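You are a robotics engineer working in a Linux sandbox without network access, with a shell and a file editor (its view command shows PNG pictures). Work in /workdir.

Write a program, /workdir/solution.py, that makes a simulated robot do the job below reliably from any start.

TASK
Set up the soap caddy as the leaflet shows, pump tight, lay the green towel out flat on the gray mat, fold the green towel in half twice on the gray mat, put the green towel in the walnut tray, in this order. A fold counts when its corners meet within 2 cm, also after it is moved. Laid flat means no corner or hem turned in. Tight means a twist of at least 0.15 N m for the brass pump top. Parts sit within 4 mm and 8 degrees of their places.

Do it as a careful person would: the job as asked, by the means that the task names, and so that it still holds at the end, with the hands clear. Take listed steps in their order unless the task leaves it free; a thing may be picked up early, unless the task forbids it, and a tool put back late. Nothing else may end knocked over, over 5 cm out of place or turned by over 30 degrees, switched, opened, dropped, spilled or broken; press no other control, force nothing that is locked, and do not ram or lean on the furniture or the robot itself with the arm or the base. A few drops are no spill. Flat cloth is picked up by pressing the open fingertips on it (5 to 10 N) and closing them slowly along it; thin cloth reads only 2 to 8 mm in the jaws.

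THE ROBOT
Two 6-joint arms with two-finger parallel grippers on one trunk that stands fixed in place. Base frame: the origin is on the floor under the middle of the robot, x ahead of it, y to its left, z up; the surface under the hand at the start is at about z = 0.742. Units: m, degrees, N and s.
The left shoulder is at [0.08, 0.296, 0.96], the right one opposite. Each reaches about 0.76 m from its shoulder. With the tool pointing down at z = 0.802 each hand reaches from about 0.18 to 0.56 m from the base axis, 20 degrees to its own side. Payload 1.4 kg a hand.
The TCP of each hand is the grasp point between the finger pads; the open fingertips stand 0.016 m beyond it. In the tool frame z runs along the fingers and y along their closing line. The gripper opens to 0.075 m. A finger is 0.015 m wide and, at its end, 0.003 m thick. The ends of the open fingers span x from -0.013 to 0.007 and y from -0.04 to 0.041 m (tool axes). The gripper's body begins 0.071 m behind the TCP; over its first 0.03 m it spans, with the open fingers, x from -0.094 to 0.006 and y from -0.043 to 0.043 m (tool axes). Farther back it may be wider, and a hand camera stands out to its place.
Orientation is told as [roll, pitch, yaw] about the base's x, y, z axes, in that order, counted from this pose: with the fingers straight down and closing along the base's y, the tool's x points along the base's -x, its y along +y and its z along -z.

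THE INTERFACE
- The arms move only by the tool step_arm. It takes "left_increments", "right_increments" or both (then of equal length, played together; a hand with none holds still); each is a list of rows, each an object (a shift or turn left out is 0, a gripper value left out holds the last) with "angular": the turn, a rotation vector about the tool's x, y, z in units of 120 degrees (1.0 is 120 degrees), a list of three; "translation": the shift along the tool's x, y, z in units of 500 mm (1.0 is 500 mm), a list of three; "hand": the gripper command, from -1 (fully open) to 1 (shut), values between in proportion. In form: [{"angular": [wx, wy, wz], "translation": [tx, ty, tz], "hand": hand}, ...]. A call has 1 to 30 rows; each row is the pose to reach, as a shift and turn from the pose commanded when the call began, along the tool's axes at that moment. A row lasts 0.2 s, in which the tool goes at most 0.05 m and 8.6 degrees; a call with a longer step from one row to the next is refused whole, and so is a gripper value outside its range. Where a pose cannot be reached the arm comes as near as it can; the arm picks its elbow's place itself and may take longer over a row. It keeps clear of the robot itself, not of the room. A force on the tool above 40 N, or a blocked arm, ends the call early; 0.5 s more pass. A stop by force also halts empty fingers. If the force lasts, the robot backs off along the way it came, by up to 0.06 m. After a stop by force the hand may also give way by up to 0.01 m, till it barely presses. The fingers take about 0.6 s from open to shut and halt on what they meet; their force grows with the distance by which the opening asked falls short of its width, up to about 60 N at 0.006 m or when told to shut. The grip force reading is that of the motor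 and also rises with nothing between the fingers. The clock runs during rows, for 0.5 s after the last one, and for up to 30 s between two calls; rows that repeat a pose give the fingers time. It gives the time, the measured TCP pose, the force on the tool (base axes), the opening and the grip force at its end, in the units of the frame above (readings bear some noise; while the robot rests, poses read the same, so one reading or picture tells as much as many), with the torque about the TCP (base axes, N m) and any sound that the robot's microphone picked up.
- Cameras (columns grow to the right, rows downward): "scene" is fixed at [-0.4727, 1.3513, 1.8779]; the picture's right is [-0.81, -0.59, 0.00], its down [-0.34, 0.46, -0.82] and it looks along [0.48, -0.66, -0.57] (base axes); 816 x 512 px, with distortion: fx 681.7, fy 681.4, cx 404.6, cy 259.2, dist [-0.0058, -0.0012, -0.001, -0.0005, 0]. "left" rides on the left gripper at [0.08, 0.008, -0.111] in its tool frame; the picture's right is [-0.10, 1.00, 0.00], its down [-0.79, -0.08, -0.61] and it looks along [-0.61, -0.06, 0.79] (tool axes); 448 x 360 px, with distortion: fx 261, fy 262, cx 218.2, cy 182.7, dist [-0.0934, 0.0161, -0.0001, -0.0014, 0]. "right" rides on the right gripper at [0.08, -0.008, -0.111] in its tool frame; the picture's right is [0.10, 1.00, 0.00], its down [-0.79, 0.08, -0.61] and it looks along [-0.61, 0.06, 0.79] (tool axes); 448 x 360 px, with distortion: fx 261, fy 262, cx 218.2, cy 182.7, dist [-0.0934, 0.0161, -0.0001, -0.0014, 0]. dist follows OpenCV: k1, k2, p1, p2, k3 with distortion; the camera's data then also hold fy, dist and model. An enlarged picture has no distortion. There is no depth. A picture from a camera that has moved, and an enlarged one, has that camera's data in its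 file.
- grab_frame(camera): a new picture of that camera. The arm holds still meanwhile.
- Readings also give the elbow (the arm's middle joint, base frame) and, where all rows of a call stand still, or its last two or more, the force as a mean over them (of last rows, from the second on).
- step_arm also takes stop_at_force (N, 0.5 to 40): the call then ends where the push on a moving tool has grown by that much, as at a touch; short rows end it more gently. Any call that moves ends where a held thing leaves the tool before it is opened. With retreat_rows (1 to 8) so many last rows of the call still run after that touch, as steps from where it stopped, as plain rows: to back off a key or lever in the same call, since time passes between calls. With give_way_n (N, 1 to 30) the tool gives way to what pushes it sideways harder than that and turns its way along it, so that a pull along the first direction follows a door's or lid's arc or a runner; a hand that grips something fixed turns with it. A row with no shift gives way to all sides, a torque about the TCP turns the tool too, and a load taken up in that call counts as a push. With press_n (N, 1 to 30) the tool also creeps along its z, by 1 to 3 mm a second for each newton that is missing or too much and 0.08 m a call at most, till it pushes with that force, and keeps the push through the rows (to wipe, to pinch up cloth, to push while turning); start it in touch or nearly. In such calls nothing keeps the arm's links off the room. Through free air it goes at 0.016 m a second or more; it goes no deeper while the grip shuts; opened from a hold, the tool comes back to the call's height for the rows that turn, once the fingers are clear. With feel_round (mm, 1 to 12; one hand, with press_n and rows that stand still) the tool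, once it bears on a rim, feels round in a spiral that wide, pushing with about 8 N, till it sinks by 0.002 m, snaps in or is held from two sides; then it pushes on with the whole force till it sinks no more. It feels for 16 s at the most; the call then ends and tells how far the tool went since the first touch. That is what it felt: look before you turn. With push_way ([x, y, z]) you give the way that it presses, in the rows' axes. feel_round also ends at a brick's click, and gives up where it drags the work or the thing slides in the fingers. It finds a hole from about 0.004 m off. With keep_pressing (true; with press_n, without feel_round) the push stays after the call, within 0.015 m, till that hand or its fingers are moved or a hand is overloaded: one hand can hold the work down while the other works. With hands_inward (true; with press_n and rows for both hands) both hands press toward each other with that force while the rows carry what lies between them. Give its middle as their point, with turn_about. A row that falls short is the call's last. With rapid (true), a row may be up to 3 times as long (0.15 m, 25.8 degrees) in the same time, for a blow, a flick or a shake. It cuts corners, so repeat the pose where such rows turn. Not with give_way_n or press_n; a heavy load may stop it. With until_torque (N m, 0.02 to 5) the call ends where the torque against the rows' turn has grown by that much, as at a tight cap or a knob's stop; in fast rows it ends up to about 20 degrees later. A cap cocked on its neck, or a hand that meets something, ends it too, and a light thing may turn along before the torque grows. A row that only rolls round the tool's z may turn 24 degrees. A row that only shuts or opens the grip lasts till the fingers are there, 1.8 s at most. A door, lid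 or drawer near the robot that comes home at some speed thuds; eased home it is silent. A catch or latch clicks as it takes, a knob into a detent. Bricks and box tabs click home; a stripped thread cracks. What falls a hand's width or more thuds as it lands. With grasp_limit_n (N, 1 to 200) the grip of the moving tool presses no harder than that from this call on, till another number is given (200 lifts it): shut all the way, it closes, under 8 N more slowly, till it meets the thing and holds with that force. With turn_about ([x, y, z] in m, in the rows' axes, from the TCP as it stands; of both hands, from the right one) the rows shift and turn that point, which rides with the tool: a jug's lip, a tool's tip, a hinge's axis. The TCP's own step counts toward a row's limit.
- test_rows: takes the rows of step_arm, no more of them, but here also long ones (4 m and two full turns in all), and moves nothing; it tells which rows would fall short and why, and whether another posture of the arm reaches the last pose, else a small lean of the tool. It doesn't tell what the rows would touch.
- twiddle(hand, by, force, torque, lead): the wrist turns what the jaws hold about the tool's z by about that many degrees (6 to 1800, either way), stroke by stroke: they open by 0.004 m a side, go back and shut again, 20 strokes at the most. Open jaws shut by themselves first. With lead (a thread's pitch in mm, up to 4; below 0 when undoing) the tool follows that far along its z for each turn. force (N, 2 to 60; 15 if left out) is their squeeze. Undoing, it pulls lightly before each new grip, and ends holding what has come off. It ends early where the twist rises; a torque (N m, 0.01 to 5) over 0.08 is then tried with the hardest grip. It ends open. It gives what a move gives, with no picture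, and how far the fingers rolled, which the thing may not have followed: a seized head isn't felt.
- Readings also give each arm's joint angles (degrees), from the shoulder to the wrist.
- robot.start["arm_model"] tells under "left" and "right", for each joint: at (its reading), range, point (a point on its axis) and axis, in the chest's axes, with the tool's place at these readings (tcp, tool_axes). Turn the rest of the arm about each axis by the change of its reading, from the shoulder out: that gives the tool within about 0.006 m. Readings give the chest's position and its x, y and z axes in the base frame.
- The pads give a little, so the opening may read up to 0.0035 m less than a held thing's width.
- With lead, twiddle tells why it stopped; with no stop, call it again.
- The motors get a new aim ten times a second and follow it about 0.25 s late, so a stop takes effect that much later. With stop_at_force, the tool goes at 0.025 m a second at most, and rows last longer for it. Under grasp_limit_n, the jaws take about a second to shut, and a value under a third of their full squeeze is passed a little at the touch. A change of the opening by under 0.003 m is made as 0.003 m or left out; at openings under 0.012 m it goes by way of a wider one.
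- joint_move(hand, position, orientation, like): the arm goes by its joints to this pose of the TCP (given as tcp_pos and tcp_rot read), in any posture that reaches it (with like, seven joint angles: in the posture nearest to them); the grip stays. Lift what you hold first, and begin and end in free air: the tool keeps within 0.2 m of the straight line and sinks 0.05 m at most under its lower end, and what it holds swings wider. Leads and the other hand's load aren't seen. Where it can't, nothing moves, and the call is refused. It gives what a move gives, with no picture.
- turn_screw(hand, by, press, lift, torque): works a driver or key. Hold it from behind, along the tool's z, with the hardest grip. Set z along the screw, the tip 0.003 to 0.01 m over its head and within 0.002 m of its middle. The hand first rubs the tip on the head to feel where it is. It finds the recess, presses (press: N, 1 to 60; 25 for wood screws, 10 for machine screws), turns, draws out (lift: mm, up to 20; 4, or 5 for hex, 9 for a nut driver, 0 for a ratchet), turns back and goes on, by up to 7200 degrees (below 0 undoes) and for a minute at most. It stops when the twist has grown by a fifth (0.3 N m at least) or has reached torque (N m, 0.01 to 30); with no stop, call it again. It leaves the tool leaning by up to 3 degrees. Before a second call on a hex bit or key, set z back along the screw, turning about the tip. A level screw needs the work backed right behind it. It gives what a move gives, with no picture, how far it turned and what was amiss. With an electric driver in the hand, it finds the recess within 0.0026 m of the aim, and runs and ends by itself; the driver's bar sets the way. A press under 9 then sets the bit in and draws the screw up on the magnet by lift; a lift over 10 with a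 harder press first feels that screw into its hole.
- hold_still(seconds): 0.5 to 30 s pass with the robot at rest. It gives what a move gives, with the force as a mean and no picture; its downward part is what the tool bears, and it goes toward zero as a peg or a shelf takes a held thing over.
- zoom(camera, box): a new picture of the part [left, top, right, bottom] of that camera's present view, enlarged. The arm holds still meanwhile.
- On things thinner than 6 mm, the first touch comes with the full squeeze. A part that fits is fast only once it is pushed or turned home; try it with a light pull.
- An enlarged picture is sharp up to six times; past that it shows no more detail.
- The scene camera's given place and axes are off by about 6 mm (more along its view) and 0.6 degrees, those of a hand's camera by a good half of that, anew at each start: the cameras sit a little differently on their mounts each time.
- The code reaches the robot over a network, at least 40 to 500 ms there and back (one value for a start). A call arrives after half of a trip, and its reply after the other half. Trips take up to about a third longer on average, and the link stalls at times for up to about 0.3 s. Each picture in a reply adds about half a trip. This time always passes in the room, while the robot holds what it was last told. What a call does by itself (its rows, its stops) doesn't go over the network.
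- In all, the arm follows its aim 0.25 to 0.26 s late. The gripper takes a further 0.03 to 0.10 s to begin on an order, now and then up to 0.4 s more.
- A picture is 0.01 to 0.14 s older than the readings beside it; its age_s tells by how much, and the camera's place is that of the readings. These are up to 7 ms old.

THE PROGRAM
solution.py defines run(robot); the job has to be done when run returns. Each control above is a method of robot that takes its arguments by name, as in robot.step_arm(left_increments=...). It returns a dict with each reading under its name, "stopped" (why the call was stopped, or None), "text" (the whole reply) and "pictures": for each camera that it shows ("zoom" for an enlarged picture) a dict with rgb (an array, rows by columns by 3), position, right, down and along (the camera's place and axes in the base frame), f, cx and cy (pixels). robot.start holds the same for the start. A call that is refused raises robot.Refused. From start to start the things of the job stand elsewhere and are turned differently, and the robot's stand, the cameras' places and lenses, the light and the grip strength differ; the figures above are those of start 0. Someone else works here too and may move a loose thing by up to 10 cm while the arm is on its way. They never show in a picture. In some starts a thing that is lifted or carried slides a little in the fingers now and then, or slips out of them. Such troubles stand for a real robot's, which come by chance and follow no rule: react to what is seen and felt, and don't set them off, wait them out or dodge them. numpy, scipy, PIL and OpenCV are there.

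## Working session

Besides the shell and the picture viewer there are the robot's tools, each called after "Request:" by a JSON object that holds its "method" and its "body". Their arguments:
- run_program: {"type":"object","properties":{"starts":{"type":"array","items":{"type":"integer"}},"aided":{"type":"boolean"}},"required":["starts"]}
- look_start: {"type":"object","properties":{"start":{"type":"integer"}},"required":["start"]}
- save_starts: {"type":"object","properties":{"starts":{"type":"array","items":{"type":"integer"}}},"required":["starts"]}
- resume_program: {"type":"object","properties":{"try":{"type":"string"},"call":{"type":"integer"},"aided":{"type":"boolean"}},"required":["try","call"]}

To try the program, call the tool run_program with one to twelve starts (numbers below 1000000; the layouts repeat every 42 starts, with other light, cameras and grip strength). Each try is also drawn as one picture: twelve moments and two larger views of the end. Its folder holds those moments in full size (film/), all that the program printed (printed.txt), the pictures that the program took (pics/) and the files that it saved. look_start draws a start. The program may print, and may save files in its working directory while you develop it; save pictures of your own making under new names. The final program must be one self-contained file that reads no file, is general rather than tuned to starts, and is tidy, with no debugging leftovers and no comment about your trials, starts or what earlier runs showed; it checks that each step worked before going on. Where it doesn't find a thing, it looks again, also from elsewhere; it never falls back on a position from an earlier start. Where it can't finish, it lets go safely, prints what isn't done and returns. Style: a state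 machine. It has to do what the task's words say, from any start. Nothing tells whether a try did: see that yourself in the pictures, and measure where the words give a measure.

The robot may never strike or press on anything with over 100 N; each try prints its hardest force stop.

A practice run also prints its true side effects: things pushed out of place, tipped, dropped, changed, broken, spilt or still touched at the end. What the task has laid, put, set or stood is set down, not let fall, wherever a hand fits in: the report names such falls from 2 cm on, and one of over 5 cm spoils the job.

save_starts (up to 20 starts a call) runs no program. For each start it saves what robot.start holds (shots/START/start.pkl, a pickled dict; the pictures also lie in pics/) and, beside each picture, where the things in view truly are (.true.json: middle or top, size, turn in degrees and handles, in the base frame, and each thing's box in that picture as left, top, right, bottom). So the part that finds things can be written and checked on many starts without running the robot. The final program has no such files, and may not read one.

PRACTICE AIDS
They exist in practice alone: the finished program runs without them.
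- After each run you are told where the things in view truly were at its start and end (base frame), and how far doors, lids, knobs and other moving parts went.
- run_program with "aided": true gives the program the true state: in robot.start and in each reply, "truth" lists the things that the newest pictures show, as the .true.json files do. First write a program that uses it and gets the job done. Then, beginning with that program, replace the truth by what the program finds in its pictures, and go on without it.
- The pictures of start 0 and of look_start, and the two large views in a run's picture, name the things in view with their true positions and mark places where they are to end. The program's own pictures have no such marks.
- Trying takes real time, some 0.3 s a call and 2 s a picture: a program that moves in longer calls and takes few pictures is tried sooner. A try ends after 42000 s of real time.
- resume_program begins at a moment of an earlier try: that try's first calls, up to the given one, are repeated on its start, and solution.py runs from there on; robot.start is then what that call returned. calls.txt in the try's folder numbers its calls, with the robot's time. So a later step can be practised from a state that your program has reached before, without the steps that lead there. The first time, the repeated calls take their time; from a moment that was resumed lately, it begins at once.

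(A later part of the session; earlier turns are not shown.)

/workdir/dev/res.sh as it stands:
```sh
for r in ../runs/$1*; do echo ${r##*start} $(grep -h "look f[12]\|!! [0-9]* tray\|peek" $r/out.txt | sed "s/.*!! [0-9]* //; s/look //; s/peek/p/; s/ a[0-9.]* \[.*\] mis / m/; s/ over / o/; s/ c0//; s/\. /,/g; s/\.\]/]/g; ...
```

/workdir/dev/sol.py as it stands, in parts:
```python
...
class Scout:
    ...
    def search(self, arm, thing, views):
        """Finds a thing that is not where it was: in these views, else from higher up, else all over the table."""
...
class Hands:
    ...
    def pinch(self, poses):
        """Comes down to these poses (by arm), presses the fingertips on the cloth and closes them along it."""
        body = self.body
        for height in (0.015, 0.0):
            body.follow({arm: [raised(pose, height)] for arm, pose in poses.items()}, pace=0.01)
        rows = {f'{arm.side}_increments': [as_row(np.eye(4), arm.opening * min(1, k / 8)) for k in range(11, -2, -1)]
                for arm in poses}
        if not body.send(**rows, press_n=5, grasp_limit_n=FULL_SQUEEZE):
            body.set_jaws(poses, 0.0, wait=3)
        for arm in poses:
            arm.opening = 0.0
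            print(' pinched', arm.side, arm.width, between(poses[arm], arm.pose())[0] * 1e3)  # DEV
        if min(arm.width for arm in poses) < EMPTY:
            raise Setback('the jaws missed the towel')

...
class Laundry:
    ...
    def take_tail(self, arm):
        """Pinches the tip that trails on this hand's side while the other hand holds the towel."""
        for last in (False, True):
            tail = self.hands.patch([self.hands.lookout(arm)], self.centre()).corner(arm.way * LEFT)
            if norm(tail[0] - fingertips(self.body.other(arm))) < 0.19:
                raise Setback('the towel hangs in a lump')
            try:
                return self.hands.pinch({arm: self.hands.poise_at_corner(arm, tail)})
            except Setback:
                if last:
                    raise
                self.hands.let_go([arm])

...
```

Request:
{"method": "run_program", "body": {"starts": [130,131,132,144,145,156,163,137,128,126], "aided": true}}

```text
start 130: the program ran to its end; ended at 1518 s after 769 calls; force stops 0; side effects: none; picture: runs/060_start130/film.png
truly, at the start (base frame, m): square soap bottle middle [0.349, 0.62, 0.785], turned 114.0 degrees; votive candle middle [0.246, 0.445, 0.765], turned -106.0 degrees; soap dish middle [0.336, 0.527, 0.749], turned 6.0 degrees; guest soap middle [0.263, 0.375, 0.751], turned -1.0 degrees; brass pump top middle [0.55, 0.603, 0.755], turned -77.0 degrees; green towel middle [0.556, -0.275, 0.763], its own corners [[0.581, -0.181, 0.743], [0.505, -0.261, 0.743], [0.453, -0.378, 0.771], [0.63, -0.212, 0.743]], 34% lying open; gray mat top [0.405, 0.105, 0.742], turned -90.0 degrees; walnut tray top [0.311, -0.254, 0.746], turned -87.0 degrees; walnut tray middle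 [0.311, -0.254, 0.751], turned -87.0 degrees; marble soap caddy middle [0.4, 0.41, 0.751], turned -90.0 degrees; pump stand middle [0.449, 0.533, 0.76], turned -90.0 degrees
truly, at the end (base frame, m): square soap bottle middle [0.349, 0.62, 0.785], turned 114.0 degrees; votive candle middle [0.246, 0.445, 0.765], turned -106.0 degrees; soap dish middle [0.336, 0.527, 0.749], turned 6.0 degrees; guest soap middle [0.263, 0.375, 0.751], turned -1.0 degrees; brass pump top middle [0.55, 0.603, 0.755], turned -77.0 degrees; green towel middle [0.407, 0.092, 0.745], its own corners [[0.286, -0.085, 0.745], [0.287, 0.271, 0.747], [0.539, 0.26, 0.746], [0.541, -0.076, 0.745]], 97% lying open; gray mat top [0.405, 0.105, 0.742], turned -90.0 degrees; walnut tray top [0.311, -0.254, 0.746], turned -87.0 degrees; walnut tray middle [0.311, -0.254, 0.751], turned -87.0 degrees; marble soap caddy middle [0.4, 0.41, 0.751], turned -90.0 degrees; pump stand middle [0.449, 0.533, 0.76], turned -90.0 degrees; soap caddy leaflet middle [0.718, 0.323, 0.873], turned -90.0 degrees
Not done: towel flat on the mat, first fold, second fold, towel neatly in the tray

start 131: the program ran to its end; ended at 853 s after 367 calls; force stops 0; side effects: none; picture: runs/060_start131/film.png
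truly, at the start (base frame, m): square soap bottle middle [0.437, 0.489, 0.785], turned 96.0 degrees; votive candle middle [0.353, 0.336, 0.765], turned -108.0 degrees; soap dish middle [0.349, 0.428, 0.749], turned 1.0 degrees; guest soap middle [0.365, 0.246, 0.751], turned 7.0 degrees; brass pump top middle [0.701, 0.358, 0.755], turned -171.0 degrees; green towel middle [0.707, -0.348, 0.759], its own corners [[0.738, -0.268, 0.743], [0.652, -0.336, 0.743], [0.642, -0.389, 0.78], [0.781, -0.262, 0.743]], 32% lying open; gray mat top [0.505, 0.005, 0.742], turned -90.0 degrees; walnut tray top [0.417, -0.347, 0.746], turned -83.0 degrees; pump stand middle [0.549, 0.433, 0.76], turned -90.0 degrees; marble soap caddy middle [0.5, 0.31, 0.751], turned -90.0 degrees; walnut tray middle [0.417, -0.347, 0.751], turned -83.0 degrees
truly, at the end (base frame, m): square soap bottle middle [0.437, 0.489, 0.785], turned 96.0 degrees; votive candle middle [0.353, 0.336, 0.765], turned -108.0 degrees; soap dish middle [0.349, 0.428, 0.749], turned 1.0 degrees; guest soap middle [0.364, 0.249, 0.751], turned 7.0 degrees; brass pump top middle [0.701, 0.358, 0.755], turned -171.0 degrees; green towel middle [0.423, -0.349, 0.758], its own corners [[0.477, -0.267, 0.766], [0.473, -0.258, 0.749], [0.473, -0.257, 0.755], [0.476, -0.254, 0.761]], 27% lying open; gray mat top [0.505, 0.005, 0.742], turned -90.0 degrees; walnut tray top [0.417, -0.347, 0.746], turned -83.0 degrees; walnut tray middle [0.417, -0.347, 0.751], turned -83.0 degrees; marble soap caddy middle [0.5, 0.31, 0.751], turned -90.0 degrees; pump stand middle [0.549, 0.433, 0.76], turned -90.0 degrees
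All done

start 132: the program ran to its end; ended at 1500 s after 745 calls; force stops 0; side effects: none; picture: runs/060_start132/film.png
truly, at the start (base frame, m): square soap bottle middle [0.59, 0.431, 0.785], turned 78.0 degrees; votive candle middle [0.354, 0.499, 0.765], turned -143.0 degrees; soap dish middle [0.449, 0.487, 0.749], turned -90.0 degrees; guest soap middle [0.304, 0.243, 0.751], turned 4.0 degrees; brass pump top middle [0.604, 0.356, 0.755], turned 89.0 degrees; green towel middle [0.676, -0.356, 0.758], its own corners [[0.65, -0.27, 0.743], [0.625, -0.376, 0.743], [0.637, -0.465, 0.767], [0.745, -0.248, 0.743]], 34% lying open; gray mat top [0.455, -0.045, 0.742], turned -90.0 degrees; walnut tray top [0.397, -0.414, 0.746], turned -88.0 degrees; pump stand middle [0.499, 0.383, 0.76], turned -90.0 degrees; marble soap caddy middle [0.45, 0.26, 0.751], turned -90.0 degrees; walnut tray middle [0.397, -0.414, 0.751], turned -88.0 degrees
truly, at the end (base frame, m): square soap bottle middle [0.59, 0.431, 0.785], turned 78.0 degrees; votive candle middle [0.354, 0.499, 0.765], turned -143.0 degrees; soap dish middle [0.449, 0.487, 0.749], turned -90.0 degrees; guest soap middle [0.304, 0.243, 0.751], turned 4.0 degrees; brass pump top middle [0.604, 0.356, 0.755], turned 89.0 degrees; green towel middle [0.403, -0.419, 0.759], its own corners [[0.46, -0.33, 0.76], [0.466, -0.336, 0.755], [0.462, -0.335, 0.749], [0.471, -0.343, 0.771]], 27% lying open; gray mat top [0.455, -0.045, 0.742], turned -90.0 degrees; walnut tray top [0.397, -0.414, 0.746], turned -88.0 degrees; marble soap caddy middle [0.45, 0.26, 0.751], turned -90.0 degrees; walnut tray middle [0.397, -0.414, 0.751], turned -88.0 degrees; pump stand middle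 [0.499, 0.383, 0.76], turned -90.0 degrees
All done

start 144: the program ran to its end; ended at 951 s after 503 calls; force stops 0; side effects: none; picture: runs/060_start144/film.png
truly, at the start (base frame, m): square soap bottle middle [0.585, 0.305, 0.785], turned 82.0 degrees; votive candle middle [0.371, 0.324, 0.765], turned 12.0 degrees; soap dish middle [0.268, 0.3, 0.749], turned 11.0 degrees; guest soap middle [0.262, 0.396, 0.751], turned -85.0 degrees; brass pump top middle [0.583, 0.416, 0.755], turned 161.0 degrees; green towel middle [0.57, -0.463, 0.759], its own corners [[0.603, -0.379, 0.743], [0.515, -0.45, 0.743], [0.497, -0.51, 0.767], [0.677, -0.404, 0.743]], 32% lying open; gray mat top [0.405, -0.095, 0.742], turned -90.0 degrees; walnut tray top [0.319, -0.463, 0.746], turned -85.0 degrees; marble soap caddy middle [0.4, 0.21, 0.751], turned -90.0 degrees; pump stand middle [0.449, 0.333, 0.76], turned -90.0 degrees; walnut tray middle [0.319, -0.463, 0.751], turned -85.0 degrees
truly, at the end (base frame, m): square soap bottle middle [0.585, 0.305, 0.785], turned 82.0 degrees; votive candle middle [0.371, 0.324, 0.765], turned 12.0 degrees; soap dish middle [0.268, 0.3, 0.749], turned 11.0 degrees; guest soap middle [0.262, 0.396, 0.751], turned -85.0 degrees; brass pump top middle [0.583, 0.416, 0.755], turned 161.0 degrees; green towel middle [0.325, -0.459, 0.759], its own corners [[0.392, -0.38, 0.765], [0.382, -0.376, 0.749], [0.384, -0.377, 0.754], [0.387, -0.368, 0.758]], 26% lying open; gray mat top [0.405, -0.095, 0.742], turned -90.0 degrees; walnut tray top [0.319, -0.463, 0.746], turned -85.0 degrees; marble soap caddy middle [0.4, 0.21, 0.751], turned -90.0 degrees; pump stand middle [0.449, 0.333, 0.76], turned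 -90.0 degrees; walnut tray middle [0.319, -0.463, 0.751], turned -85.0 degrees
All done

start 145: the program ran to its end; ended at 1178 s after 623 calls; force stops 0; side effects: none; picture: runs/060_start145/film.png
truly, at the start (base frame, m): square soap bottle middle [0.176, 0.631, 0.785], turned 9.0 degrees; votive candle middle [0.294, 0.575, 0.765], turned 88.0 degrees; soap dish middle [0.206, 0.536, 0.749], turned 12.0 degrees; guest soap middle [0.236, 0.412, 0.751], turned 1.0 degrees; brass pump top middle [0.351, 0.57, 0.759], turned -7.0 degrees; green towel middle [0.53, -0.187, 0.762], its own corners [[0.528, -0.093, 0.743], [0.472, -0.185, 0.743], [0.465, -0.245, 0.766], [0.588, -0.112, 0.743]], 33% lying open; gray mat top [0.355, 0.155, 0.742], turned -90.0 degrees; walnut tray top [0.294, -0.233, 0.746], turned -74.0 degrees; marble soap caddy middle [0.35, 0.46, 0.751], turned -90.0 degrees; pump stand middle [0.399, 0.583, 0.76], turned -90.0 degrees; walnut tray middle [0.294, -0.233, 0.751], turned -74.0 degrees
truly, at the end (base frame, m): square soap bottle middle [0.176, 0.631, 0.785], turned 9.0 degrees; votive candle middle [0.294, 0.575, 0.765], turned 88.0 degrees; soap dish middle [0.206, 0.536, 0.749], turned 12.0 degrees; guest soap middle [0.236, 0.412, 0.751], turned 1.0 degrees; brass pump top middle [0.351, 0.57, 0.759], turned -7.0 degrees; green towel middle [0.296, -0.236, 0.758], its own corners [[0.32, -0.143, 0.768], [0.326, -0.135, 0.749], [0.324, -0.134, 0.755], [0.314, -0.131, 0.764]], 26% lying open; gray mat top [0.355, 0.155, 0.742], turned -90.0 degrees; walnut tray top [0.294, -0.233, 0.746], turned -74.0 degrees; walnut tray middle [0.294, -0.233, 0.751], turned -74.0 degrees; marble soap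 caddy middle [0.35, 0.46, 0.751], turned -90.0 degrees; pump stand middle [0.399, 0.583, 0.76], turned -90.0 degrees; soap caddy leaflet middle [0.695, 0.258, 0.873], turned -90.0 degrees
All done

start 156: the program ran to its end; ended at 837 s after 384 calls; force stops 0; side effects: none; picture: runs/060_start156/film.png
truly, at the start (base frame, m): square soap bottle middle [0.461, 0.659, 0.785], turned -119.0 degrees; votive candle middle [0.306, 0.636, 0.765], turned -6.0 degrees; soap dish middle [0.315, 0.554, 0.749], turned 0.0 degrees; guest soap middle [0.308, 0.441, 0.751], turned -32.0 degrees; brass pump top middle [0.6, 0.509, 0.755], turned 55.0 degrees; green towel middle [0.595, -0.207, 0.757], its own corners [[0.562, -0.124, 0.746], [0.517, -0.233, 0.743], [0.583, -0.356, 0.743], [0.702, -0.163, 0.743]], 41% lying open; gray mat top [0.455, 0.155, 0.742], turned -90.0 degrees; walnut tray top [0.424, -0.212, 0.746], turned -92.0 degrees; walnut tray middle [0.424, -0.212, 0.751], turned -92.0 degrees; marble soap caddy middle [0.45, 0.46, 0.751], turned -90.0 degrees; pump stand middle [0.499, 0.583, 0.76], turned -90.0 degrees
truly, at the end (base frame, m): square soap bottle middle [0.461, 0.659, 0.785], turned -119.0 degrees; votive candle middle [0.306, 0.636, 0.765], turned -6.0 degrees; soap dish middle [0.315, 0.554, 0.749], turned 0.0 degrees; guest soap middle [0.308, 0.441, 0.751], turned -32.0 degrees; brass pump top middle [0.6, 0.509, 0.755], turned 55.0 degrees; green towel middle [0.419, -0.203, 0.759], its own corners [[0.466, -0.109, 0.759], [0.474, -0.114, 0.758], [0.477, -0.111, 0.749], [0.468, -0.121, 0.773]], 26% lying open; gray mat top [0.455, 0.155, 0.742], turned -90.0 degrees; walnut tray top [0.424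, -0.212, 0.746], turned -92.0 degrees; walnut tray middle [0.424, -0.212, 0.751], turned -92.0 degrees; marble soap caddy middle [0.45, 0.46, 0.751], turned -90.0 degrees; pump stand middle [0.499, 0.583, 0.76], turned -90.0 degrees
All done

start 163: the program ran to its end; ended at 1087 s after 547 calls; force stops 0; side effects: none; picture: runs/060_start163/film.png
truly, at the start (base frame, m): square soap bottle middle [0.382, 0.474, 0.785], turned -42.0 degrees; votive candle middle [0.285, 0.478, 0.765], turned -137.0 degrees; soap dish middle [0.218, 0.355, 0.749], turned 17.0 degrees; guest soap middle [0.21, 0.214, 0.751], turned -9.0 degrees; brass pump top middle [0.441, 0.374, 0.755], turned 131.0 degrees; green towel middle [0.54, -0.435, 0.761], its own corners [[0.538, -0.345, 0.743], [0.488, -0.442, 0.743], [0.477, -0.514, 0.763], [0.616, -0.349, 0.743]], 33% lying open; gray mat top [0.355, -0.045, 0.742], turned -90.0 degrees; walnut tray top [0.263, -0.415, 0.746], turned -86.0 degrees; marble soap caddy middle [0.35, 0.26, 0.751], turned -90.0 degrees; pump stand middle [0.399, 0.383, 0.76], turned -90.0 degrees; walnut tray middle [0.263, -0.415, 0.751], turned -86.0 degrees; soap caddy leaflet middle [0.624, 0.228, 0.873], turned -91.0 degrees
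truly, at the end (base frame, m): square soap bottle middle [0.382, 0.474, 0.785], turned -42.0 degrees; votive candle middle [0.285, 0.478, 0.765], turned -137.0 degrees; soap dish middle [0.218, 0.355, 0.749], turned 17.0 degrees; guest soap middle [0.21, 0.214, 0.751], turned -9.0 degrees; brass pump top middle [0.441, 0.374, 0.755], turned 131.0 degrees; green towel middle [0.272, -0.41, 0.759], its own corners [[0.331, -0.327, 0.754], [0.323, -0.31, 0.76], [0.326, -0.324, 0.77], [0.331, -0.33, 0.749]], 26% lying open; gray mat top [0.355, -0.045, 0.742], turned -90.0 degrees; marble soap caddy middle [0.35, 0.26, 0.751], turned -90.0 degrees; pump stand middle [0.399, 0.383, 0.76], turned -90.0 degrees; walnut tray middle [0.263, -0.415, 0.751], turned -86.0 degrees; soap caddy leaflet middle [0.627, 0.229, 0.873], turned -90.0 degrees
All done

start 137: the program ran to its end; ended at 1494 s after 716 calls; force stops 0; side effects: none; picture: runs/060_start137/film.png
truly, at the start (base frame, m): square soap bottle middle [0.358, 0.628, 0.785], turned 11.0 degrees; votive candle middle [0.301, 0.439, 0.765], turned -65.0 degrees; soap dish middle [0.307, 0.554, 0.749], turned -1.0 degrees; guest soap middle [0.319, 0.368, 0.751], turned -10.0 degrees; brass pump top middle [0.479, 0.624, 0.755], turned 40.0 degrees; green towel middle [0.613, -0.298, 0.758], its own corners [[0.58, -0.21, 0.743], [0.562, -0.32, 0.743], [0.584, -0.387, 0.762], [0.64, -0.189, 0.743]], 34% lying open; gray mat top [0.455, 0.105, 0.742], turned -90.0 degrees; walnut tray top [0.376, -0.259, 0.746], turned -88.0 degrees; marble soap caddy middle [0.45, 0.41, 0.751], turned -90.0 degrees; pump stand middle [0.499, 0.533, 0.76], turned -90.0 degrees; walnut tray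 middle [0.376, -0.259, 0.751], turned -88.0 degrees
truly, at the end (base frame, m): square soap bottle middle [0.358, 0.628, 0.785], turned 11.0 degrees; votive candle middle [0.301, 0.439, 0.765], turned -65.0 degrees; soap dish middle [0.307, 0.554, 0.749], turned -1.0 degrees; guest soap middle [0.319, 0.368, 0.751], turned -10.0 degrees; brass pump top middle [0.479, 0.624, 0.755], turned 40.0 degrees; green towel middle [0.443, 0.099, 0.748], its own corners [[0.505, -0.075, 0.757], [0.506, 0.276, 0.758], [0.508, 0.272, 0.745], [0.497, -0.084, 0.745]], 51% lying open; gray mat top [0.455, 0.105, 0.742], turned -90.0 degrees; walnut tray top [0.376, -0.259, 0.746], turned -88.0 degrees; walnut tray middle [0.376, -0.259, 0.751], turned -88.0 degrees; marble soap caddy middle [0.45, 0.41, 0.751], turned -90.0 degrees; pump stand middle [0.499, 0.533, 0.76], turned -90.0 degrees
Not done: first fold, second fold, towel neatly in the tray

start 128: the program ran to its end; ended at 1234 s after 574 calls; force stops 0; side effects: none; picture: runs/060_start128/film.png
truly, at the start (base frame, m): square soap bottle middle [0.558, 0.449, 0.785], turned -113.0 degrees; votive candle middle [0.386, 0.5, 0.765], turned 49.0 degrees; soap dish middle [0.296, 0.512, 0.749], turned -178.0 degrees; guest soap middle [0.265, 0.345, 0.751], turned 9.0 degrees; brass pump top middle [0.537, 0.58, 0.755], turned -14.0 degrees; green towel middle [0.565, -0.304, 0.76], its own corners [[0.577, -0.208, 0.743], [0.514, -0.298, 0.743], [0.47, -0.414, 0.761], [0.648, -0.229, 0.743]], 36% lying open; gray mat top [0.405, 0.055, 0.742], turned -90.0 degrees; walnut tray top [0.352, -0.334, 0.746], turned -107.0 degrees; marble soap caddy middle [0.4, 0.36, 0.751],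 turned -90.0 degrees; walnut tray middle [0.352, -0.334, 0.751], turned -107.0 degrees; pump stand middle [0.474, 0.529, 0.76], turned -98.0 degrees
truly, at the end (base frame, m): square soap bottle middle [0.558, 0.449, 0.785], turned -113.0 degrees; votive candle middle [0.386, 0.5, 0.765], turned 49.0 degrees; soap dish middle [0.296, 0.512, 0.749], turned -178.0 degrees; guest soap middle [0.265, 0.345, 0.751], turned 9.0 degrees; brass pump top middle [0.537, 0.58, 0.755], turned -14.0 degrees; green towel middle [0.355, -0.335, 0.758], its own corners [[0.43, -0.264, 0.754], [0.434, -0.259, 0.765], [0.435, -0.274, 0.769], [0.428, -0.264, 0.749]], 27% lying open; gray mat top [0.405, 0.055, 0.742], turned -90.0 degrees; walnut tray top [0.352, -0.334, 0.746], turned -107.0 degrees; walnut tray middle [0.352, -0.334, 0.751], turned -107.0 degrees; marble soap caddy middle [0.4, 0.36, 0.751], turned -90.0 degrees; pump stand middle [0.474, 0.529, 0.76], turned -98.0 degrees; soap caddy leaflet middle [0.728, 0.231, 0.873], turned -96.0 degrees
All done

start 126: the program ran to its end; ended at 949 s after 384 calls; force stops 0; side effects: none; picture: runs/060_start126/film.png
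truly, at the start (base frame, m): square soap bottle middle [0.246, 0.501, 0.785], turned -20.0 degrees; votive candle middle [0.324, 0.486, 0.765], turned -176.0 degrees; soap dish middle [0.208, 0.345, 0.749], turned -14.0 degrees; guest soap middle [0.222, 0.265, 0.751], turned 6.0 degrees; brass pump top middle [0.443, 0.532, 0.755], turned -149.0 degrees; green towel middle [0.533, -0.331, 0.759], its own corners [[0.515, -0.233, 0.743], [0.481, -0.344, 0.743], [0.479, -0.415, 0.763], [0.588, -0.232, 0.743]], 34% lying open; gray mat top [0.355, 0.005, 0.742], turned -90.0 degrees; marble soap caddy middle [0.35, 0.31, 0.751], turned -90.0 degrees; pump stand middle [0.399, 0.433, 0.76], turned -90.0 degrees; soap caddy leaflet middle [0.685, 0.189, 0.873], turned -96.0 degrees; walnut tray middle [0.293, -0.38, 0.751], turned -101.0 degrees
truly, at the end (base frame, m): square soap bottle middle [0.246, 0.501, 0.785], turned -20.0 degrees; votive candle middle [0.324, 0.486, 0.765], turned -176.0 degrees; soap dish middle [0.208, 0.345, 0.749], turned -14.0 degrees; guest soap middle [0.222, 0.265, 0.751], turned 6.0 degrees; brass pump top middle [0.443, 0.532, 0.755], turned -149.0 degrees; green towel middle [0.295, -0.385, 0.759], its own corners [[0.363, -0.304, 0.749], [0.361, -0.312, 0.773], [0.357, -0.299, 0.76], [0.361, -0.301, 0.755]], 26% lying open; gray mat top [0.355, 0.005, 0.742], turned -90.0 degrees; walnut tray top [0.293, -0.38, 0.746], turned -101.0 degrees; marble soap caddy middle [0.35, 0.31, 0.751], turned -90.0 degrees; walnut tray middle [0.293, -0.38, 0.751], turned -101.0 degrees; pump stand middle [0.399, 0.433, 0.76], turned -90.0 degrees; soap caddy leaflet middle [0.685, 0.189, 0.873], turned -96.0 degrees
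All done
```

```bash
cd /workdir/dev; cat seq.sh; sed -i 's/cut -c1-[0-9]*/cut -c1-1100/' seq.sh; sh seq.sh 060 | sed 's/"S the towel out"://g; s/the towel hangs in a lump/LUMP/g; s/the jaws missed the towel/MISS/g'; sh res.sh 060 | sed 's/ p\[[^ ]* p\[[^ ]* f1/ f1/g'
```

```text
for r in ../runs/$1*; do echo $(basename $r) $(grep -o "== \(shake\|open\|put\|fold\)\|look f[0-9] a[0-9.]*\|mis [0-9]*\|edge -\?1\|Setback[^:]*: .*" $r/out.txt | sed 's/== //; s/look f0 a//; s/look //; s/Setback in//; s/seat //; s/edge 1/F/; s/edge -1/B/; s/mis /m/' | tr '\n' ' ' | sed 's/open F/O/g; s/shake/S/g' | cut -c1-${2:-700}); done
060_start126 0.29 m117 S 0.62 m90 O 0.97 m13 fold f1 a1.04 m6 fold f2 a1.06 m7 S 0.57 m91 O 0.95 m18 F 0.98 m11 fold f1 a1.05 m7 fold f2 a1.00 m7 put m10
060_start128 0.30 m114 S  the towel slipped or caught on something 0.30 m132 S  MISS 0.30 m132 S 0.58 m80 O 1.01 m8 fold f1 a1.05 m7 fold f2 a1.11 m11 S 0.39 m91 S 0.54 m89 O 0.80 m52 F 0.84 m39 B 0.98 m12 fold f1 a1.02 m6 fold f2 a1.05 m7 put m9
060_start130 0.31 m124 S 0.63 m96 O "open the towel": the towel slipped or caught on something 0.61 m109 S 0.55 m89 O 0.96 m16 F 0.97 m11 fold f1 a1.02 m5 fold f2 a0.99 m8 S  LUMP 0.19 m143 S  LUMP 0.27 m125 S 0.44 m90 O 0.98 m10 fold f1 a1.04 m7 fold f2 a0.97 m10 S 0.54 m92 O 0.97 m13 fold f1 a1.04 m7 fold f2 a1.00 m9 S  LUMP 0.21 m136 S  MISS 0.21 m134 S 0.49 m97 O 0.81 m44 F 0.84 m43 B 0.95 m16 F
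060_start131 0.25 m129 S 0.61 m87 O 0.96 m12 fold f1 a1.03 m6 fold f2 a1.04 m7 S 0.56 m96 O 0.97 m9 fold f1 a1.02 m6 fold f2 a1.01 m8 put m7
060_start132 0.27 m122 S 0.45 m98 O "open the towel": the towel slipped or caught on something 0.82 m52 B 0.87 m23 F 0.97 m11 fold f1 a1.03 m6 fold f2 a1.03 m6 S  LUMP 0.23 m138 S  MISS 0.23 m142 S 0.53 m82 O 0.83 m30 F 0.89 m29 B 0.93 m22 F 0.96 m14 F 0.92 m25 B 0.90 m17 F 0.91 m18 S 0.48 m89 O 0.91 m37 F 0.93 m26 B 0.97 m11 fold f1 a0.99 m7 fold f2 a1.05 m10 put m9
060_start137 0.28 m120 S 0.56 m94 O 0.90 m32 F 0.88 m35 B 0.91 m28 F 0.91 m35 "lay the towel flat": MISS 0.92 m30 F 0.90 m38 "lay the towel flat": MISS 0.90 m32 F 0.90 m39 S 0.55 m90 O 0.96 m14 F 0.96 m10 fold f1 a1.03 m6 fold f2 a0.95 m8 S 0.55 m90 O 0.89 m32 "lay the towel flat": MISS 0.93 m25 B 0.90 m20 F 0.97 m10 fold f1 a1.02 m7 fold f2 a1.18 m25 S 0.61 m82 O 0.96 m12 fold
060_start144 0.26 m129 S  the towel has moved 0.26 m128 S 0.51 m93 O 0.97 m11 fold f1 a1.02 m6 fold f2 a1.03 m11 S 0.56 m75 O 0.96 m20 F 0.93 m21 B 0.89 m23 F 0.98 m10 fold f1 a1.00 m7 fold f2 a1.06 m11 put m8
060_start145 0.27 m126 S 0.63 m103 O 0.96 m12 B 0.94 m14 F 0.97 m13 fold f1 a1.01 m5 fold f2 a0.95 m9 S  LUMP 0.18 m132 S  LUMP 0.20 m135 S 0.54 m101 O 0.97 m12 fold f1 a1.01 m9 fold f2 a1.16 m26 S 0.52 m86 O 0.83 m48 F 0.81 m55 B 0.95 m13 F 0.97 m12 fold f1 a1.01 m6 fold f2 a0.93 m10 put m9
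060_start156 0.34 m121 S 0.58 m85 O 0.96 m13 fold f1 a1.04 m6 fold f2 a1.02 m9 S 0.49 m81 O 0.90 m29 F 0.98 m16 F 0.97 m11 fold f1 a1.04 m7 fold f2 a1.00 m9 put m10
060_start163 0.27 m121 S 0.60 m78 O 0.96 m13 fold f1 a1.02 m4 fold f2 a1.02 m9 S  LUMP 0.19 m144 S  LUMP 0.20 m153 S 0.40 m88 O 0.51 m88 S 0.56 m78 O 0.95 m17 F 0.95 m15 B 0.87 m29 F 0.87 m25 B 0.96 m12 F 0.97 m12 fold f1 a1.03 m8 fold f2 a1.00 m9 put m7
126 f1m6o-9[[2,4],[-3,8]] p[5,14]/15 f2m7o3[-1,2,7,-8][-4,-4,3,5]=15 f1m7o-13[[-2,5],[2,8]] p[1,-1]/15 f2m7o-17[-2,4,5,-7][3,1,-2,-1]=12 traym10o-6@[0,-6][0,3,5,-8][2,0,-4,1]=14 p[1,3]/12
128 f1m7o-21[[2,4],[1,7]] p[2,3]/1 f2m11o-43c119[6,7,10,-23][-5,-4,3,6]=33 f1m6o-20[[3,3],[-2,8]] p[8,-1]/15 f2m7o-66[-2,0,8,-6][-3,-0,1,3]=14 traym9o-6@[3,-1][0,1,7,-8][-4,-2,1,5]=15 p[-1,3]/17
130 f1m5o-16c1[[2,2],[0,9]] p[0,-2]/11 f2m8o-52[0,2,5,-7][2,3,-3,-2]=12 f1m7o-7[[-2,6],[9,12]] p[-3,-2]/21 f2m10o-54[-2,4,4,-5][12,9,-11,-10]=24 f1m7o-12[[0,4],[-1,9]] p[-1,-2]/25 f2m9o-42[4,7,5,-15][2,2,-1,-3]=23
131 f1m6o-19[[-1,4],[-1,11]] p[8,5]/16 f2m7o-42[-2,2,8,-8][-1,-2,2,0]=16 f1m6o-11[[1,3],[1,8]] p[3,3]/16 f2m8o-30[0,3,5,-9][-2,-1,3,-1]=15 traym7o-16@[6,-3][1,2,5,-8][-2,-2,2,2]=13 p[1,3]/14
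132 f1m6o-14[[0,4],[3,9]] p[1,1]/14 f2m6o-66[-1,3,6,-8][0,1,-0,-1]=14 f1m7o-22[[5,-2],[-6,7]] p[8,-8]/19 f2m10o-48[-1,-2,9,-6][-4,2,-4,7]=19 traym9o-15@[5,-6][1,0,6,-7][-3,1,-5,6]=17 p[2,-1]/18
137 f1m6o-13[[0,2],[3,7]] p[-1,-2]/19 f2m8o-62[2,4,4,-10][3,3,-2,-5]=17 f1m7o-12[[0,4],[4,11]] p[-2,-0]/2 f2m25o-51c326[35,-80,39,5][-15,50,-15,-20]=136 p[3,4]/2 p[-1,1]/13
144 f1m6o-11[[-1,2],[-1,7]] p[6,-8]/14 f2m11o-25c3[-3,-1,9,-4][1,2,-3,0]=13 f1m7o-10[[1,3],[-3,11]] p[4,-6]/17 f2m11o-25[-3,-0,9,-6][-4,-2,1,5]=15 traym8o-9@[5,6][-1,-2,7,-5][-4,-2,1,6]=13 p[3,0]/15
145 f1m5o-3c23[[1,4],[1,8]] p[2,2]/14 f2m9o-11[-2,3,6,-7][4,4,-3,-5]=14 f1m9o1c11[[1,7],[7,11]] p[-3,-4]/21 f2m26o17c386[-93,31,38,24][53,-13,-13,-28]=147 f1m6o3c20[[-2,4],[4,7]] p[-1,-3]/10 f2m10o-11[-3,1,8,-7][5,4,-3,-6]=15 traym9o-15@[1,-2][-1,1,7,-6][5,3,-5,-4]=13 p[-4,9]/12
156 f1m6o-16[[-3,6],[7,12]] p[1,-0]/1 f2m9o-77c147[10,17,-6,-21][7,3,-1,-9]=40 f1m7o-6[[-4,5],[4,11]] p[2,-8]/16 f2m9o-76c1[-4,8,1,-6][3,-3,4,-3]=14 traym10o-9@[-6,10][2,-0,5,-7][6,3,-5,-4]=13 p[-1,7]/16
163 f1m4o-4[[-4,6],[-3,9]] p[13,-2]/15 f2m9o3c1[-7,-3,12,-2][4,1,-3,-1]=20 f1m8o-12[[0,5],[0,9]] p[11,-10]/14 f2m9o-9[-8,-3,13,-1][4,4,-4,-4]=22 traym7o-13@[6,10][-7,-4,13,-1][3,3,-4,-2]=22 p[-1,5]/15
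```

```bash
cd /workdir/dev; cat > f5.py <<'E'
import sys,glob,re
for b in sys.argv[1:]:
  for d in sorted(glob.glob('/workdir/runs/%s_*'%b)):
    s=open(d+'/out.txt').read()
    for m in re.finditer(r'look f1 [^\n]*?(\[\[[^\n]*)\n== fold the towel call (\d+)(.*?)look f2([^\n]*)',s,re.S):
        t=m.group(3); p=re.search(r'poise (\w)\w+ \[([^\]]*)\] (\S+) \[([^\]]*)\]',t); w=re.search(r'pinched \w+ (\S+) \[([^\]]*)\]',t)
        if not p or not w: continue
        cs=re.findall(r'course \w+ \[([^\]]*)\]',t); f=lambda x:','.join(str(round(float(v))) for v in x.split())
        r=re.search(r'c(\d+) out \[(.*?)\] far \[(.*?)\] spread (\d+)',m.group(4))
        print(b,d.split('start')[-1],m.group(2),p.group(1),f(p.group(2))[:-4],'st',f(p.group(4)),'w%.1f'%(float(w.group(1))*1e3),f(w.group(2)),'|',' '.join(map(f,cs)),'| c'+r.group(1),f(r.group(2)),'/',f(r.group(3)),'=',r.group(4))
E
python f5.py 058 059 060 | sort -k4,4 -s
```

```text
058 103 176 l 440,-29 st 0,-10 w9.1 6,-2,5 | 0,0 0,0 0,0 | c0 1,5,5,-10 / -3,-2,0,4 = 16
058 11 191 l 431,-68 st 0,-20 w8.6 10,0,8 | 0,0 0,0 0,0 | c0 7,7,1,-15 / 2,3,-5,0 = 23
058 114 184 l 437,-5 st 0,-5 w7.5 1,3,3 | 0,0 0,0 0,0 | c4 -1,3,10,-11 / 6,6,-3,-10 = 22
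058 87 221 l 430,-72 st 0,-20 w6.0 17,-8,7 | 0,0 0,0 0,0 | c476 -97,35,37,25 / 65,-24,-25,-16 = 162
058 87 445 l 427,-68 st 0,-20 w8.1 10,-8,8 | 0,0 0,0 0,0 | c0 5,8,4,-16 / 0,-2,-1,3 = 24
059 109 242 l 434,-63 st 0,-15 w7.4 4,-2,6 | 0,0 0,0 0,0 | c0 -4,1,7,-4 / 6,4,-4,-7 = 15
059 123 278 l 420,-27 st 0,-5 w8.7 2,1,5 | 0,0 0,0 0,0 | c0 0,-1,9,-8 / 1,2,-4,1 = 17
059 129 264 l 422,-70 st 0,-15 w8.8 5,-1,6 | 0,0 0,0 0,0 | c0 1,2,-9,6 / 1,2,0,-3 = 15
059 129 671 l 435,-71 st 0,-20 w2.5 9,-3,7 | 0,0 0,0 0,0 | c389 -117,43,50,24 / 44,-13,-14,-18 = 177
060 130 293 l 421,-64 st 0,-15 w6.5 5,0,5 | 0,0 0,0 0,0 | c0 0,2,5,-7 / 2,3,-3,-2 = 12
060 130 460 l 445,-74 st 0,-20 w8.4 6,-2,5 | 0,0 0,0 0,0 | c0 -2,4,4,-5 / 12,9,-11,-10 = 24
060 130 595 l 430,-70 st 0,-15 w7.6 4,-2,4 | 0,0 0,0 0,0 | c0 4,7,5,-15 / 2,2,-1,-3 = 23
060 137 426 l 436,-69 st 0,-20 w6.5 7,-2,6 | 0,0 0,0 0,0 | c0 2,4,4,-10 / 3,3,-2,-5 = 17
060 137 622 l 453,-66 st 0,-25 w2.5 11,-3,7 | 0,0 0,0 0,0 | c326 35,-80,39,5 / -15,50,-15,-20 = 136
060 145 224 l 424,-27 st 0,-5 w8.3 1,2,4 | 0,0 0,0 0,0 | c0 -2,3,6,-7 / 4,4,-3,-5 = 14
060 145 382 l 450,-18 st 0,-10 w6.9 3,0,5 | 0,0 0,0 0,0 | c386 -93,31,38,24 / 53,-13,-13,-28 = 147
060 145 575 l 428,-23 st 0,-5 w9.2 2,1,4 | 0,0 0,0 0,0 | c0 -3,1,8,-7 / 5,4,-3,-6 = 15
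060 156 189 l 464,-10 st 0,-10 w5.3 3,-2,5 | 0,0 0,0 0,0 | c147 10,17,-6,-21 / 7,3,-1,-9 = 40
060 156 340 l 454,-24 st 0,-10 w7.0 5,0,4 | 0,0 0,0 0,0 | c1 -4,8,1,-6 / 3,-3,4,-3 = 14
058 102 189 r 415,-250 st 0,0 w9.6 3,4,4 | 0,10 0,10 0,10 | c0 -1,2,7,-9 / 1,0,-1,0 = 16
058 105 223 r 447,-152 st 0,0 w7.8 4,7,4 | 0,10 0,20 0,20 | c0 2,3,5,-10 / 1,0,1,-1 = 14
058 116 171 r 441,-115 st 0,0 w7.6 0,7,6 | 0,10 0,20 0,20 | c8 -4,-1,12,-8 / -6,-4,5,5 = 20
058 121 172 r 438,-204 st 0,0 w9.9 3,4,3 | 0,10 0,10 0,10 | c0 -1,4,8,-12 / 7,7,-3,-11 = 25
058 85 195 r 422,-116 st 0,0 w10.2 4,7,4 | 0,10 0,10 0,10 | c0 0,4,5,-10 / -1,-1,1,2 = 15
058 86 166 r 434,-118 st 0,0 w7.9 2,6,7 | 0,10 0,20 0,20 | c0 2,2,7,-11 / -3,-2,3,2 = 18
058 90 317 r 434,-204 st 0,0 w7.5 4,6,4 | 0,10 0,20 0,20 | c0 0,4,6,-10 / -3,-1,3,2 = 16
058 92 178 r 431,-165 st 0,0 w9.9 3,7,4 | 0,10 0,10 0,10 | c0 -2,-1,8,-6 / -3,1,0,3 = 14
059 106 284 r 437,-200 st 0,0 w9.7 2,5,4 | 0,10 0,10 0,10 | c0 -2,3,6,-7 / 1,1,0,-2 = 13
059 106 593 r 433,-198 st 0,0 w7.0 2,6,4 | 0,10 0,10 0,10 | c0 -8,-3,13,-3 / -2,1,1,0 = 21
059 89 198 r 448,-157 st 0,0 w7.8 2,5,3 | 0,10 0,20 0,20 | c0 -2,3,7,-8 / 2,1,0,-4 = 16
059 91 267 r 452,-110 st 0,0 w7.3 2,6,4 | 0,10 0,20 0,20 | c0 -5,1,4,0 / 3,2,0,-5 = 9
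059 96 309 r 411,-164 st 0,0 w7.7 1,7,5 | 0,10 0,10 0,10 | c0 -8,-7,14,1 / -7,0,0,6 = 23
059 96 801 r 424,-166 st 0,0 w8.8 3,10,6 | 0,10 0,20 0,20 | c0 -5,-2,12,-5 / -6,-3,2,7 = 19
059 97 524 r 429,-164 st 0,0 w9.9 2,5,4 | 0,0 0,10 0,10 | c0 -5,0,8,-3 / 2,1,-1,-3 = 14
059 97 933 r 445,-160 st 0,0 w7.7 2,4,3 | 0,10 0,10 0,10 | c0 -5,1,9,-5 / 6,1,-1,-5 = 15
060 126 169 r 435,-159 st 0,0 w8.5 1,6,4 | 0,10 0,20 0,20 | c0 -1,2,7,-8 / -4,-4,3,5 = 15
060 126 336 r 434,-162 st 0,0 w9.9 3,6,3 | 0,10 0,10 0,10 | c0 -2,4,5,-7 / 3,1,-2,-1 = 12
060 128 281 r 428,-113 st 0,0 w8.8 1,5,4 | 0,10 0,20 0,20 | c119 6,7,10,-23 / -5,-4,3,6 = 33
060 128 531 r 423,-118 st 0,0 w7.4 4,6,4 | 0,10 0,10 0,10 | c0 -2,0,8,-6 / -3,0,1,3 = 14
060 131 208 r 458,-159 st 0,0 w6.8 2,3,3 | 0,10 0,20 0,20 | c0 -2,2,8,-8 / -1,-2,2,0 = 16
060 131 324 r 441,-148 st 0,0 w7.8 2,6,3 | 0,10 0,20 0,20 | c0 0,3,5,-9 / -2,-1,3,-1 = 15
060 132 238 r 432,-200 st 0,0 w8.2 3,5,5 | 0,10 0,10 0,10 | c0 -1,3,6,-8 / 0,1,0,-1 = 14
060 132 701 r 419,-206 st 0,0 w8.5 3,8,6 | 0,10 0,10 0,10 | c0 -1,-2,9,-6 / -4,2,-4,7 = 19
060 144 226 r 416,-246 st 0,0 w9.0 3,5,4 | 0,10 0,10 0,10 | c3 -3,-1,9,-4 / 1,2,-3,0 = 13
060 144 459 r 426,-248 st 0,0 w10.2 2,6,4 | 0,10 0,10 0,10 | c0 -3,0,9,-6 / -4,-2,1,5 = 15
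060 163 177 r 435,-202 st 0,0 w7.4 2,5,3 | 0,10 0,10 0,10 | c1 -7,-3,12,-2 / 4,1,-3,-1 = 20
060 163 503 r 432,-202 st 0,0 w6.2 2,4,3 | 0,10 0,10 0,10 | c0 -8,-3,13,-1 / 4,4,-4,-4 = 22
```

```bash
cd /workdir/dev; cat pk.py; sed -n '/^def resumed/,$p' rec.py; cat t_a.py | head -20
```

```text
from replay import *
def peeks(*pats):
    out=[]
    for d in [d for pat in pats for d in sorted(glob.glob(f'/workdir/runs/{pat}*'))]:
        if not os.path.exists(d+'/peek.pkl'): continue
        f=open(d+'/peek.pkl','rb'); ims=read_ims(d.split('/')[-1])
        while True:
            try: n,cam,foc,mid,corner,on,ac,own,layers=pickle.load(f)
            except EOFError: break
            own=own[np.argsort(norm(own-corner))[:layers]]
            out.append(SimpleNamespace(run=d.split('/')[-1],n=n,cam=cam,f=foc,mid=mid,corner=corner,on=on,ac=ac,own=own[np.argsort(own[:,2])],layers=layers,bgr=cv2.imdecode(ims[n],1)))
    return out
def proj(p,P): l=apply(inverse(p.cam),P); return p.mid+p.f*l[...,:2]/l[...,2:]
def tile(p,text=''):
    c=.00035; a,b=np.meshgrid(np.arange(-.05,.022,c),np.arange(.018,-.045,-c)); o=on_mat(p.corner,.005*p.layers)
    im=np.clip(sample(p.bgr.astype(np.float32),proj(p,o+a[...,None]*p.on+b[...,None]*p.ac))*1.4,0,255).astype(np.uint8).copy()
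    for q,col in zip(p.own,((0,0,255),(0,255,255),(255,255,0),(255,0,255))): cv2.circle(im,(int(((q-o)@p.on+.05)/c),int((.018-(q-o)@p.ac)/c)),2,col,-1)
    cv2.putText(im,p.run[9:]+' '+text,(3,14),0,.45,(0,0,255),1); return im
if __name__=='__main__': sheet([tile(p) for p in peeks(*sys.argv[2:]) if p.layers==int(sys.argv[1])][:24],8)
def resumed(rec, path, n=None):
    d = pickle.load(open('/workdir/runs/' + path, 'rb')); rec.n = n or d['n']
    now = rec.start
    rec.start = pickle.load(open('/workdir/shots/0/start.pkl', 'rb'))
    b = Body(rec); b.extra = restore(b, d)
    if n:
        for a in (b.left, b.right): a.note(now)
    return b
_fitrun = Fit.run
def _logged_fit(s, *a):
    _fitrun(s, *a)
    if len(s.views) <= 2 and s.things and os.getcwd().startswith('/workdir/runs'):
        with open('fits.pkl', 'ab') as f:
            for v in s.views:
                P = [v.outline(t, t.pose)[0] for t in s.things]
                pickle.dump((getattr(v, 'n', 0), [v.project(p[v.shows(p, others(s.scenery, t))]) for p, t in zip(P, s.things)], v.tool, v.camera, v.opening, {t.name: t.pose for t in s.scenery}), f)
Fit.run = _logged_fit
def tp(rec,b):
    b.picture(b.left); g=true_of(rec,'pump'); c=np.array(true_of(rec,'bottle')['centre'])
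    return (np.array(g['centre'])-.009*heading(g['yaw']*DEG)-c-[0,0,.045])*1e3
def main(rec):
    b=resumed(rec,'024_start19/cp_72.pkl',179); arm=b.left; arm.opening=0
    f=open('/workdir/runs/024_start19/fits.pkl','rb')
    while 1:
        e=pickle.load(f)
        if e[0]==170: grasp=inverse(e[2])@e[5]['pump']; seat=shift(e[5]['bottle'][:3,3]+THREAD_START*UP)@turn('z',bearing(e[5]['pump'][:3,0])); break
    rng=np.random.default_rng(1)
    for k in range(12):
        goal=shift(heading(rng.uniform(0,6.3))*.002)@seat; way=heading(rng.uniform(0,6.3)); th=(8,12)[k%2]*DEG
        T=lambda side,h,t: nudged(goal,side*way+h*UP,np.cross(UP,way)*t)@inverse(grasp)
        b.glide(arm,nudged(arm.pose(),0*UP,.25*UP)); b.glide(arm,nudged(T(0,.012,0),0*UP,.25*UP)); b.glide(arm,T(0,.008,0)); b.settle(arm,T(0,.008,0))
        e0=tp(rec,b); t0=rec.clock
        b.glide(arm,T(.004,.008,th),T(.004,-.002,th),T(-.006,-.004,th),T(-.005,-.005,0),T(0,-.004,0),pace=.002,twist=2*DEG)
        print('!!',k%2,e0,'->',tp(rec,b),round((arm.pose()-T(0,0,0))[2,3]*1e3,1),round(rec.clock-t0))
```

```bash
cd /workdir/dev; export OMP_NUM_THREADS=1; python pk.py 4 060; python -c "
import cv2; print(cv2.imread('a.png').shape)"
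```

```text
(540, 1648, 3)
```

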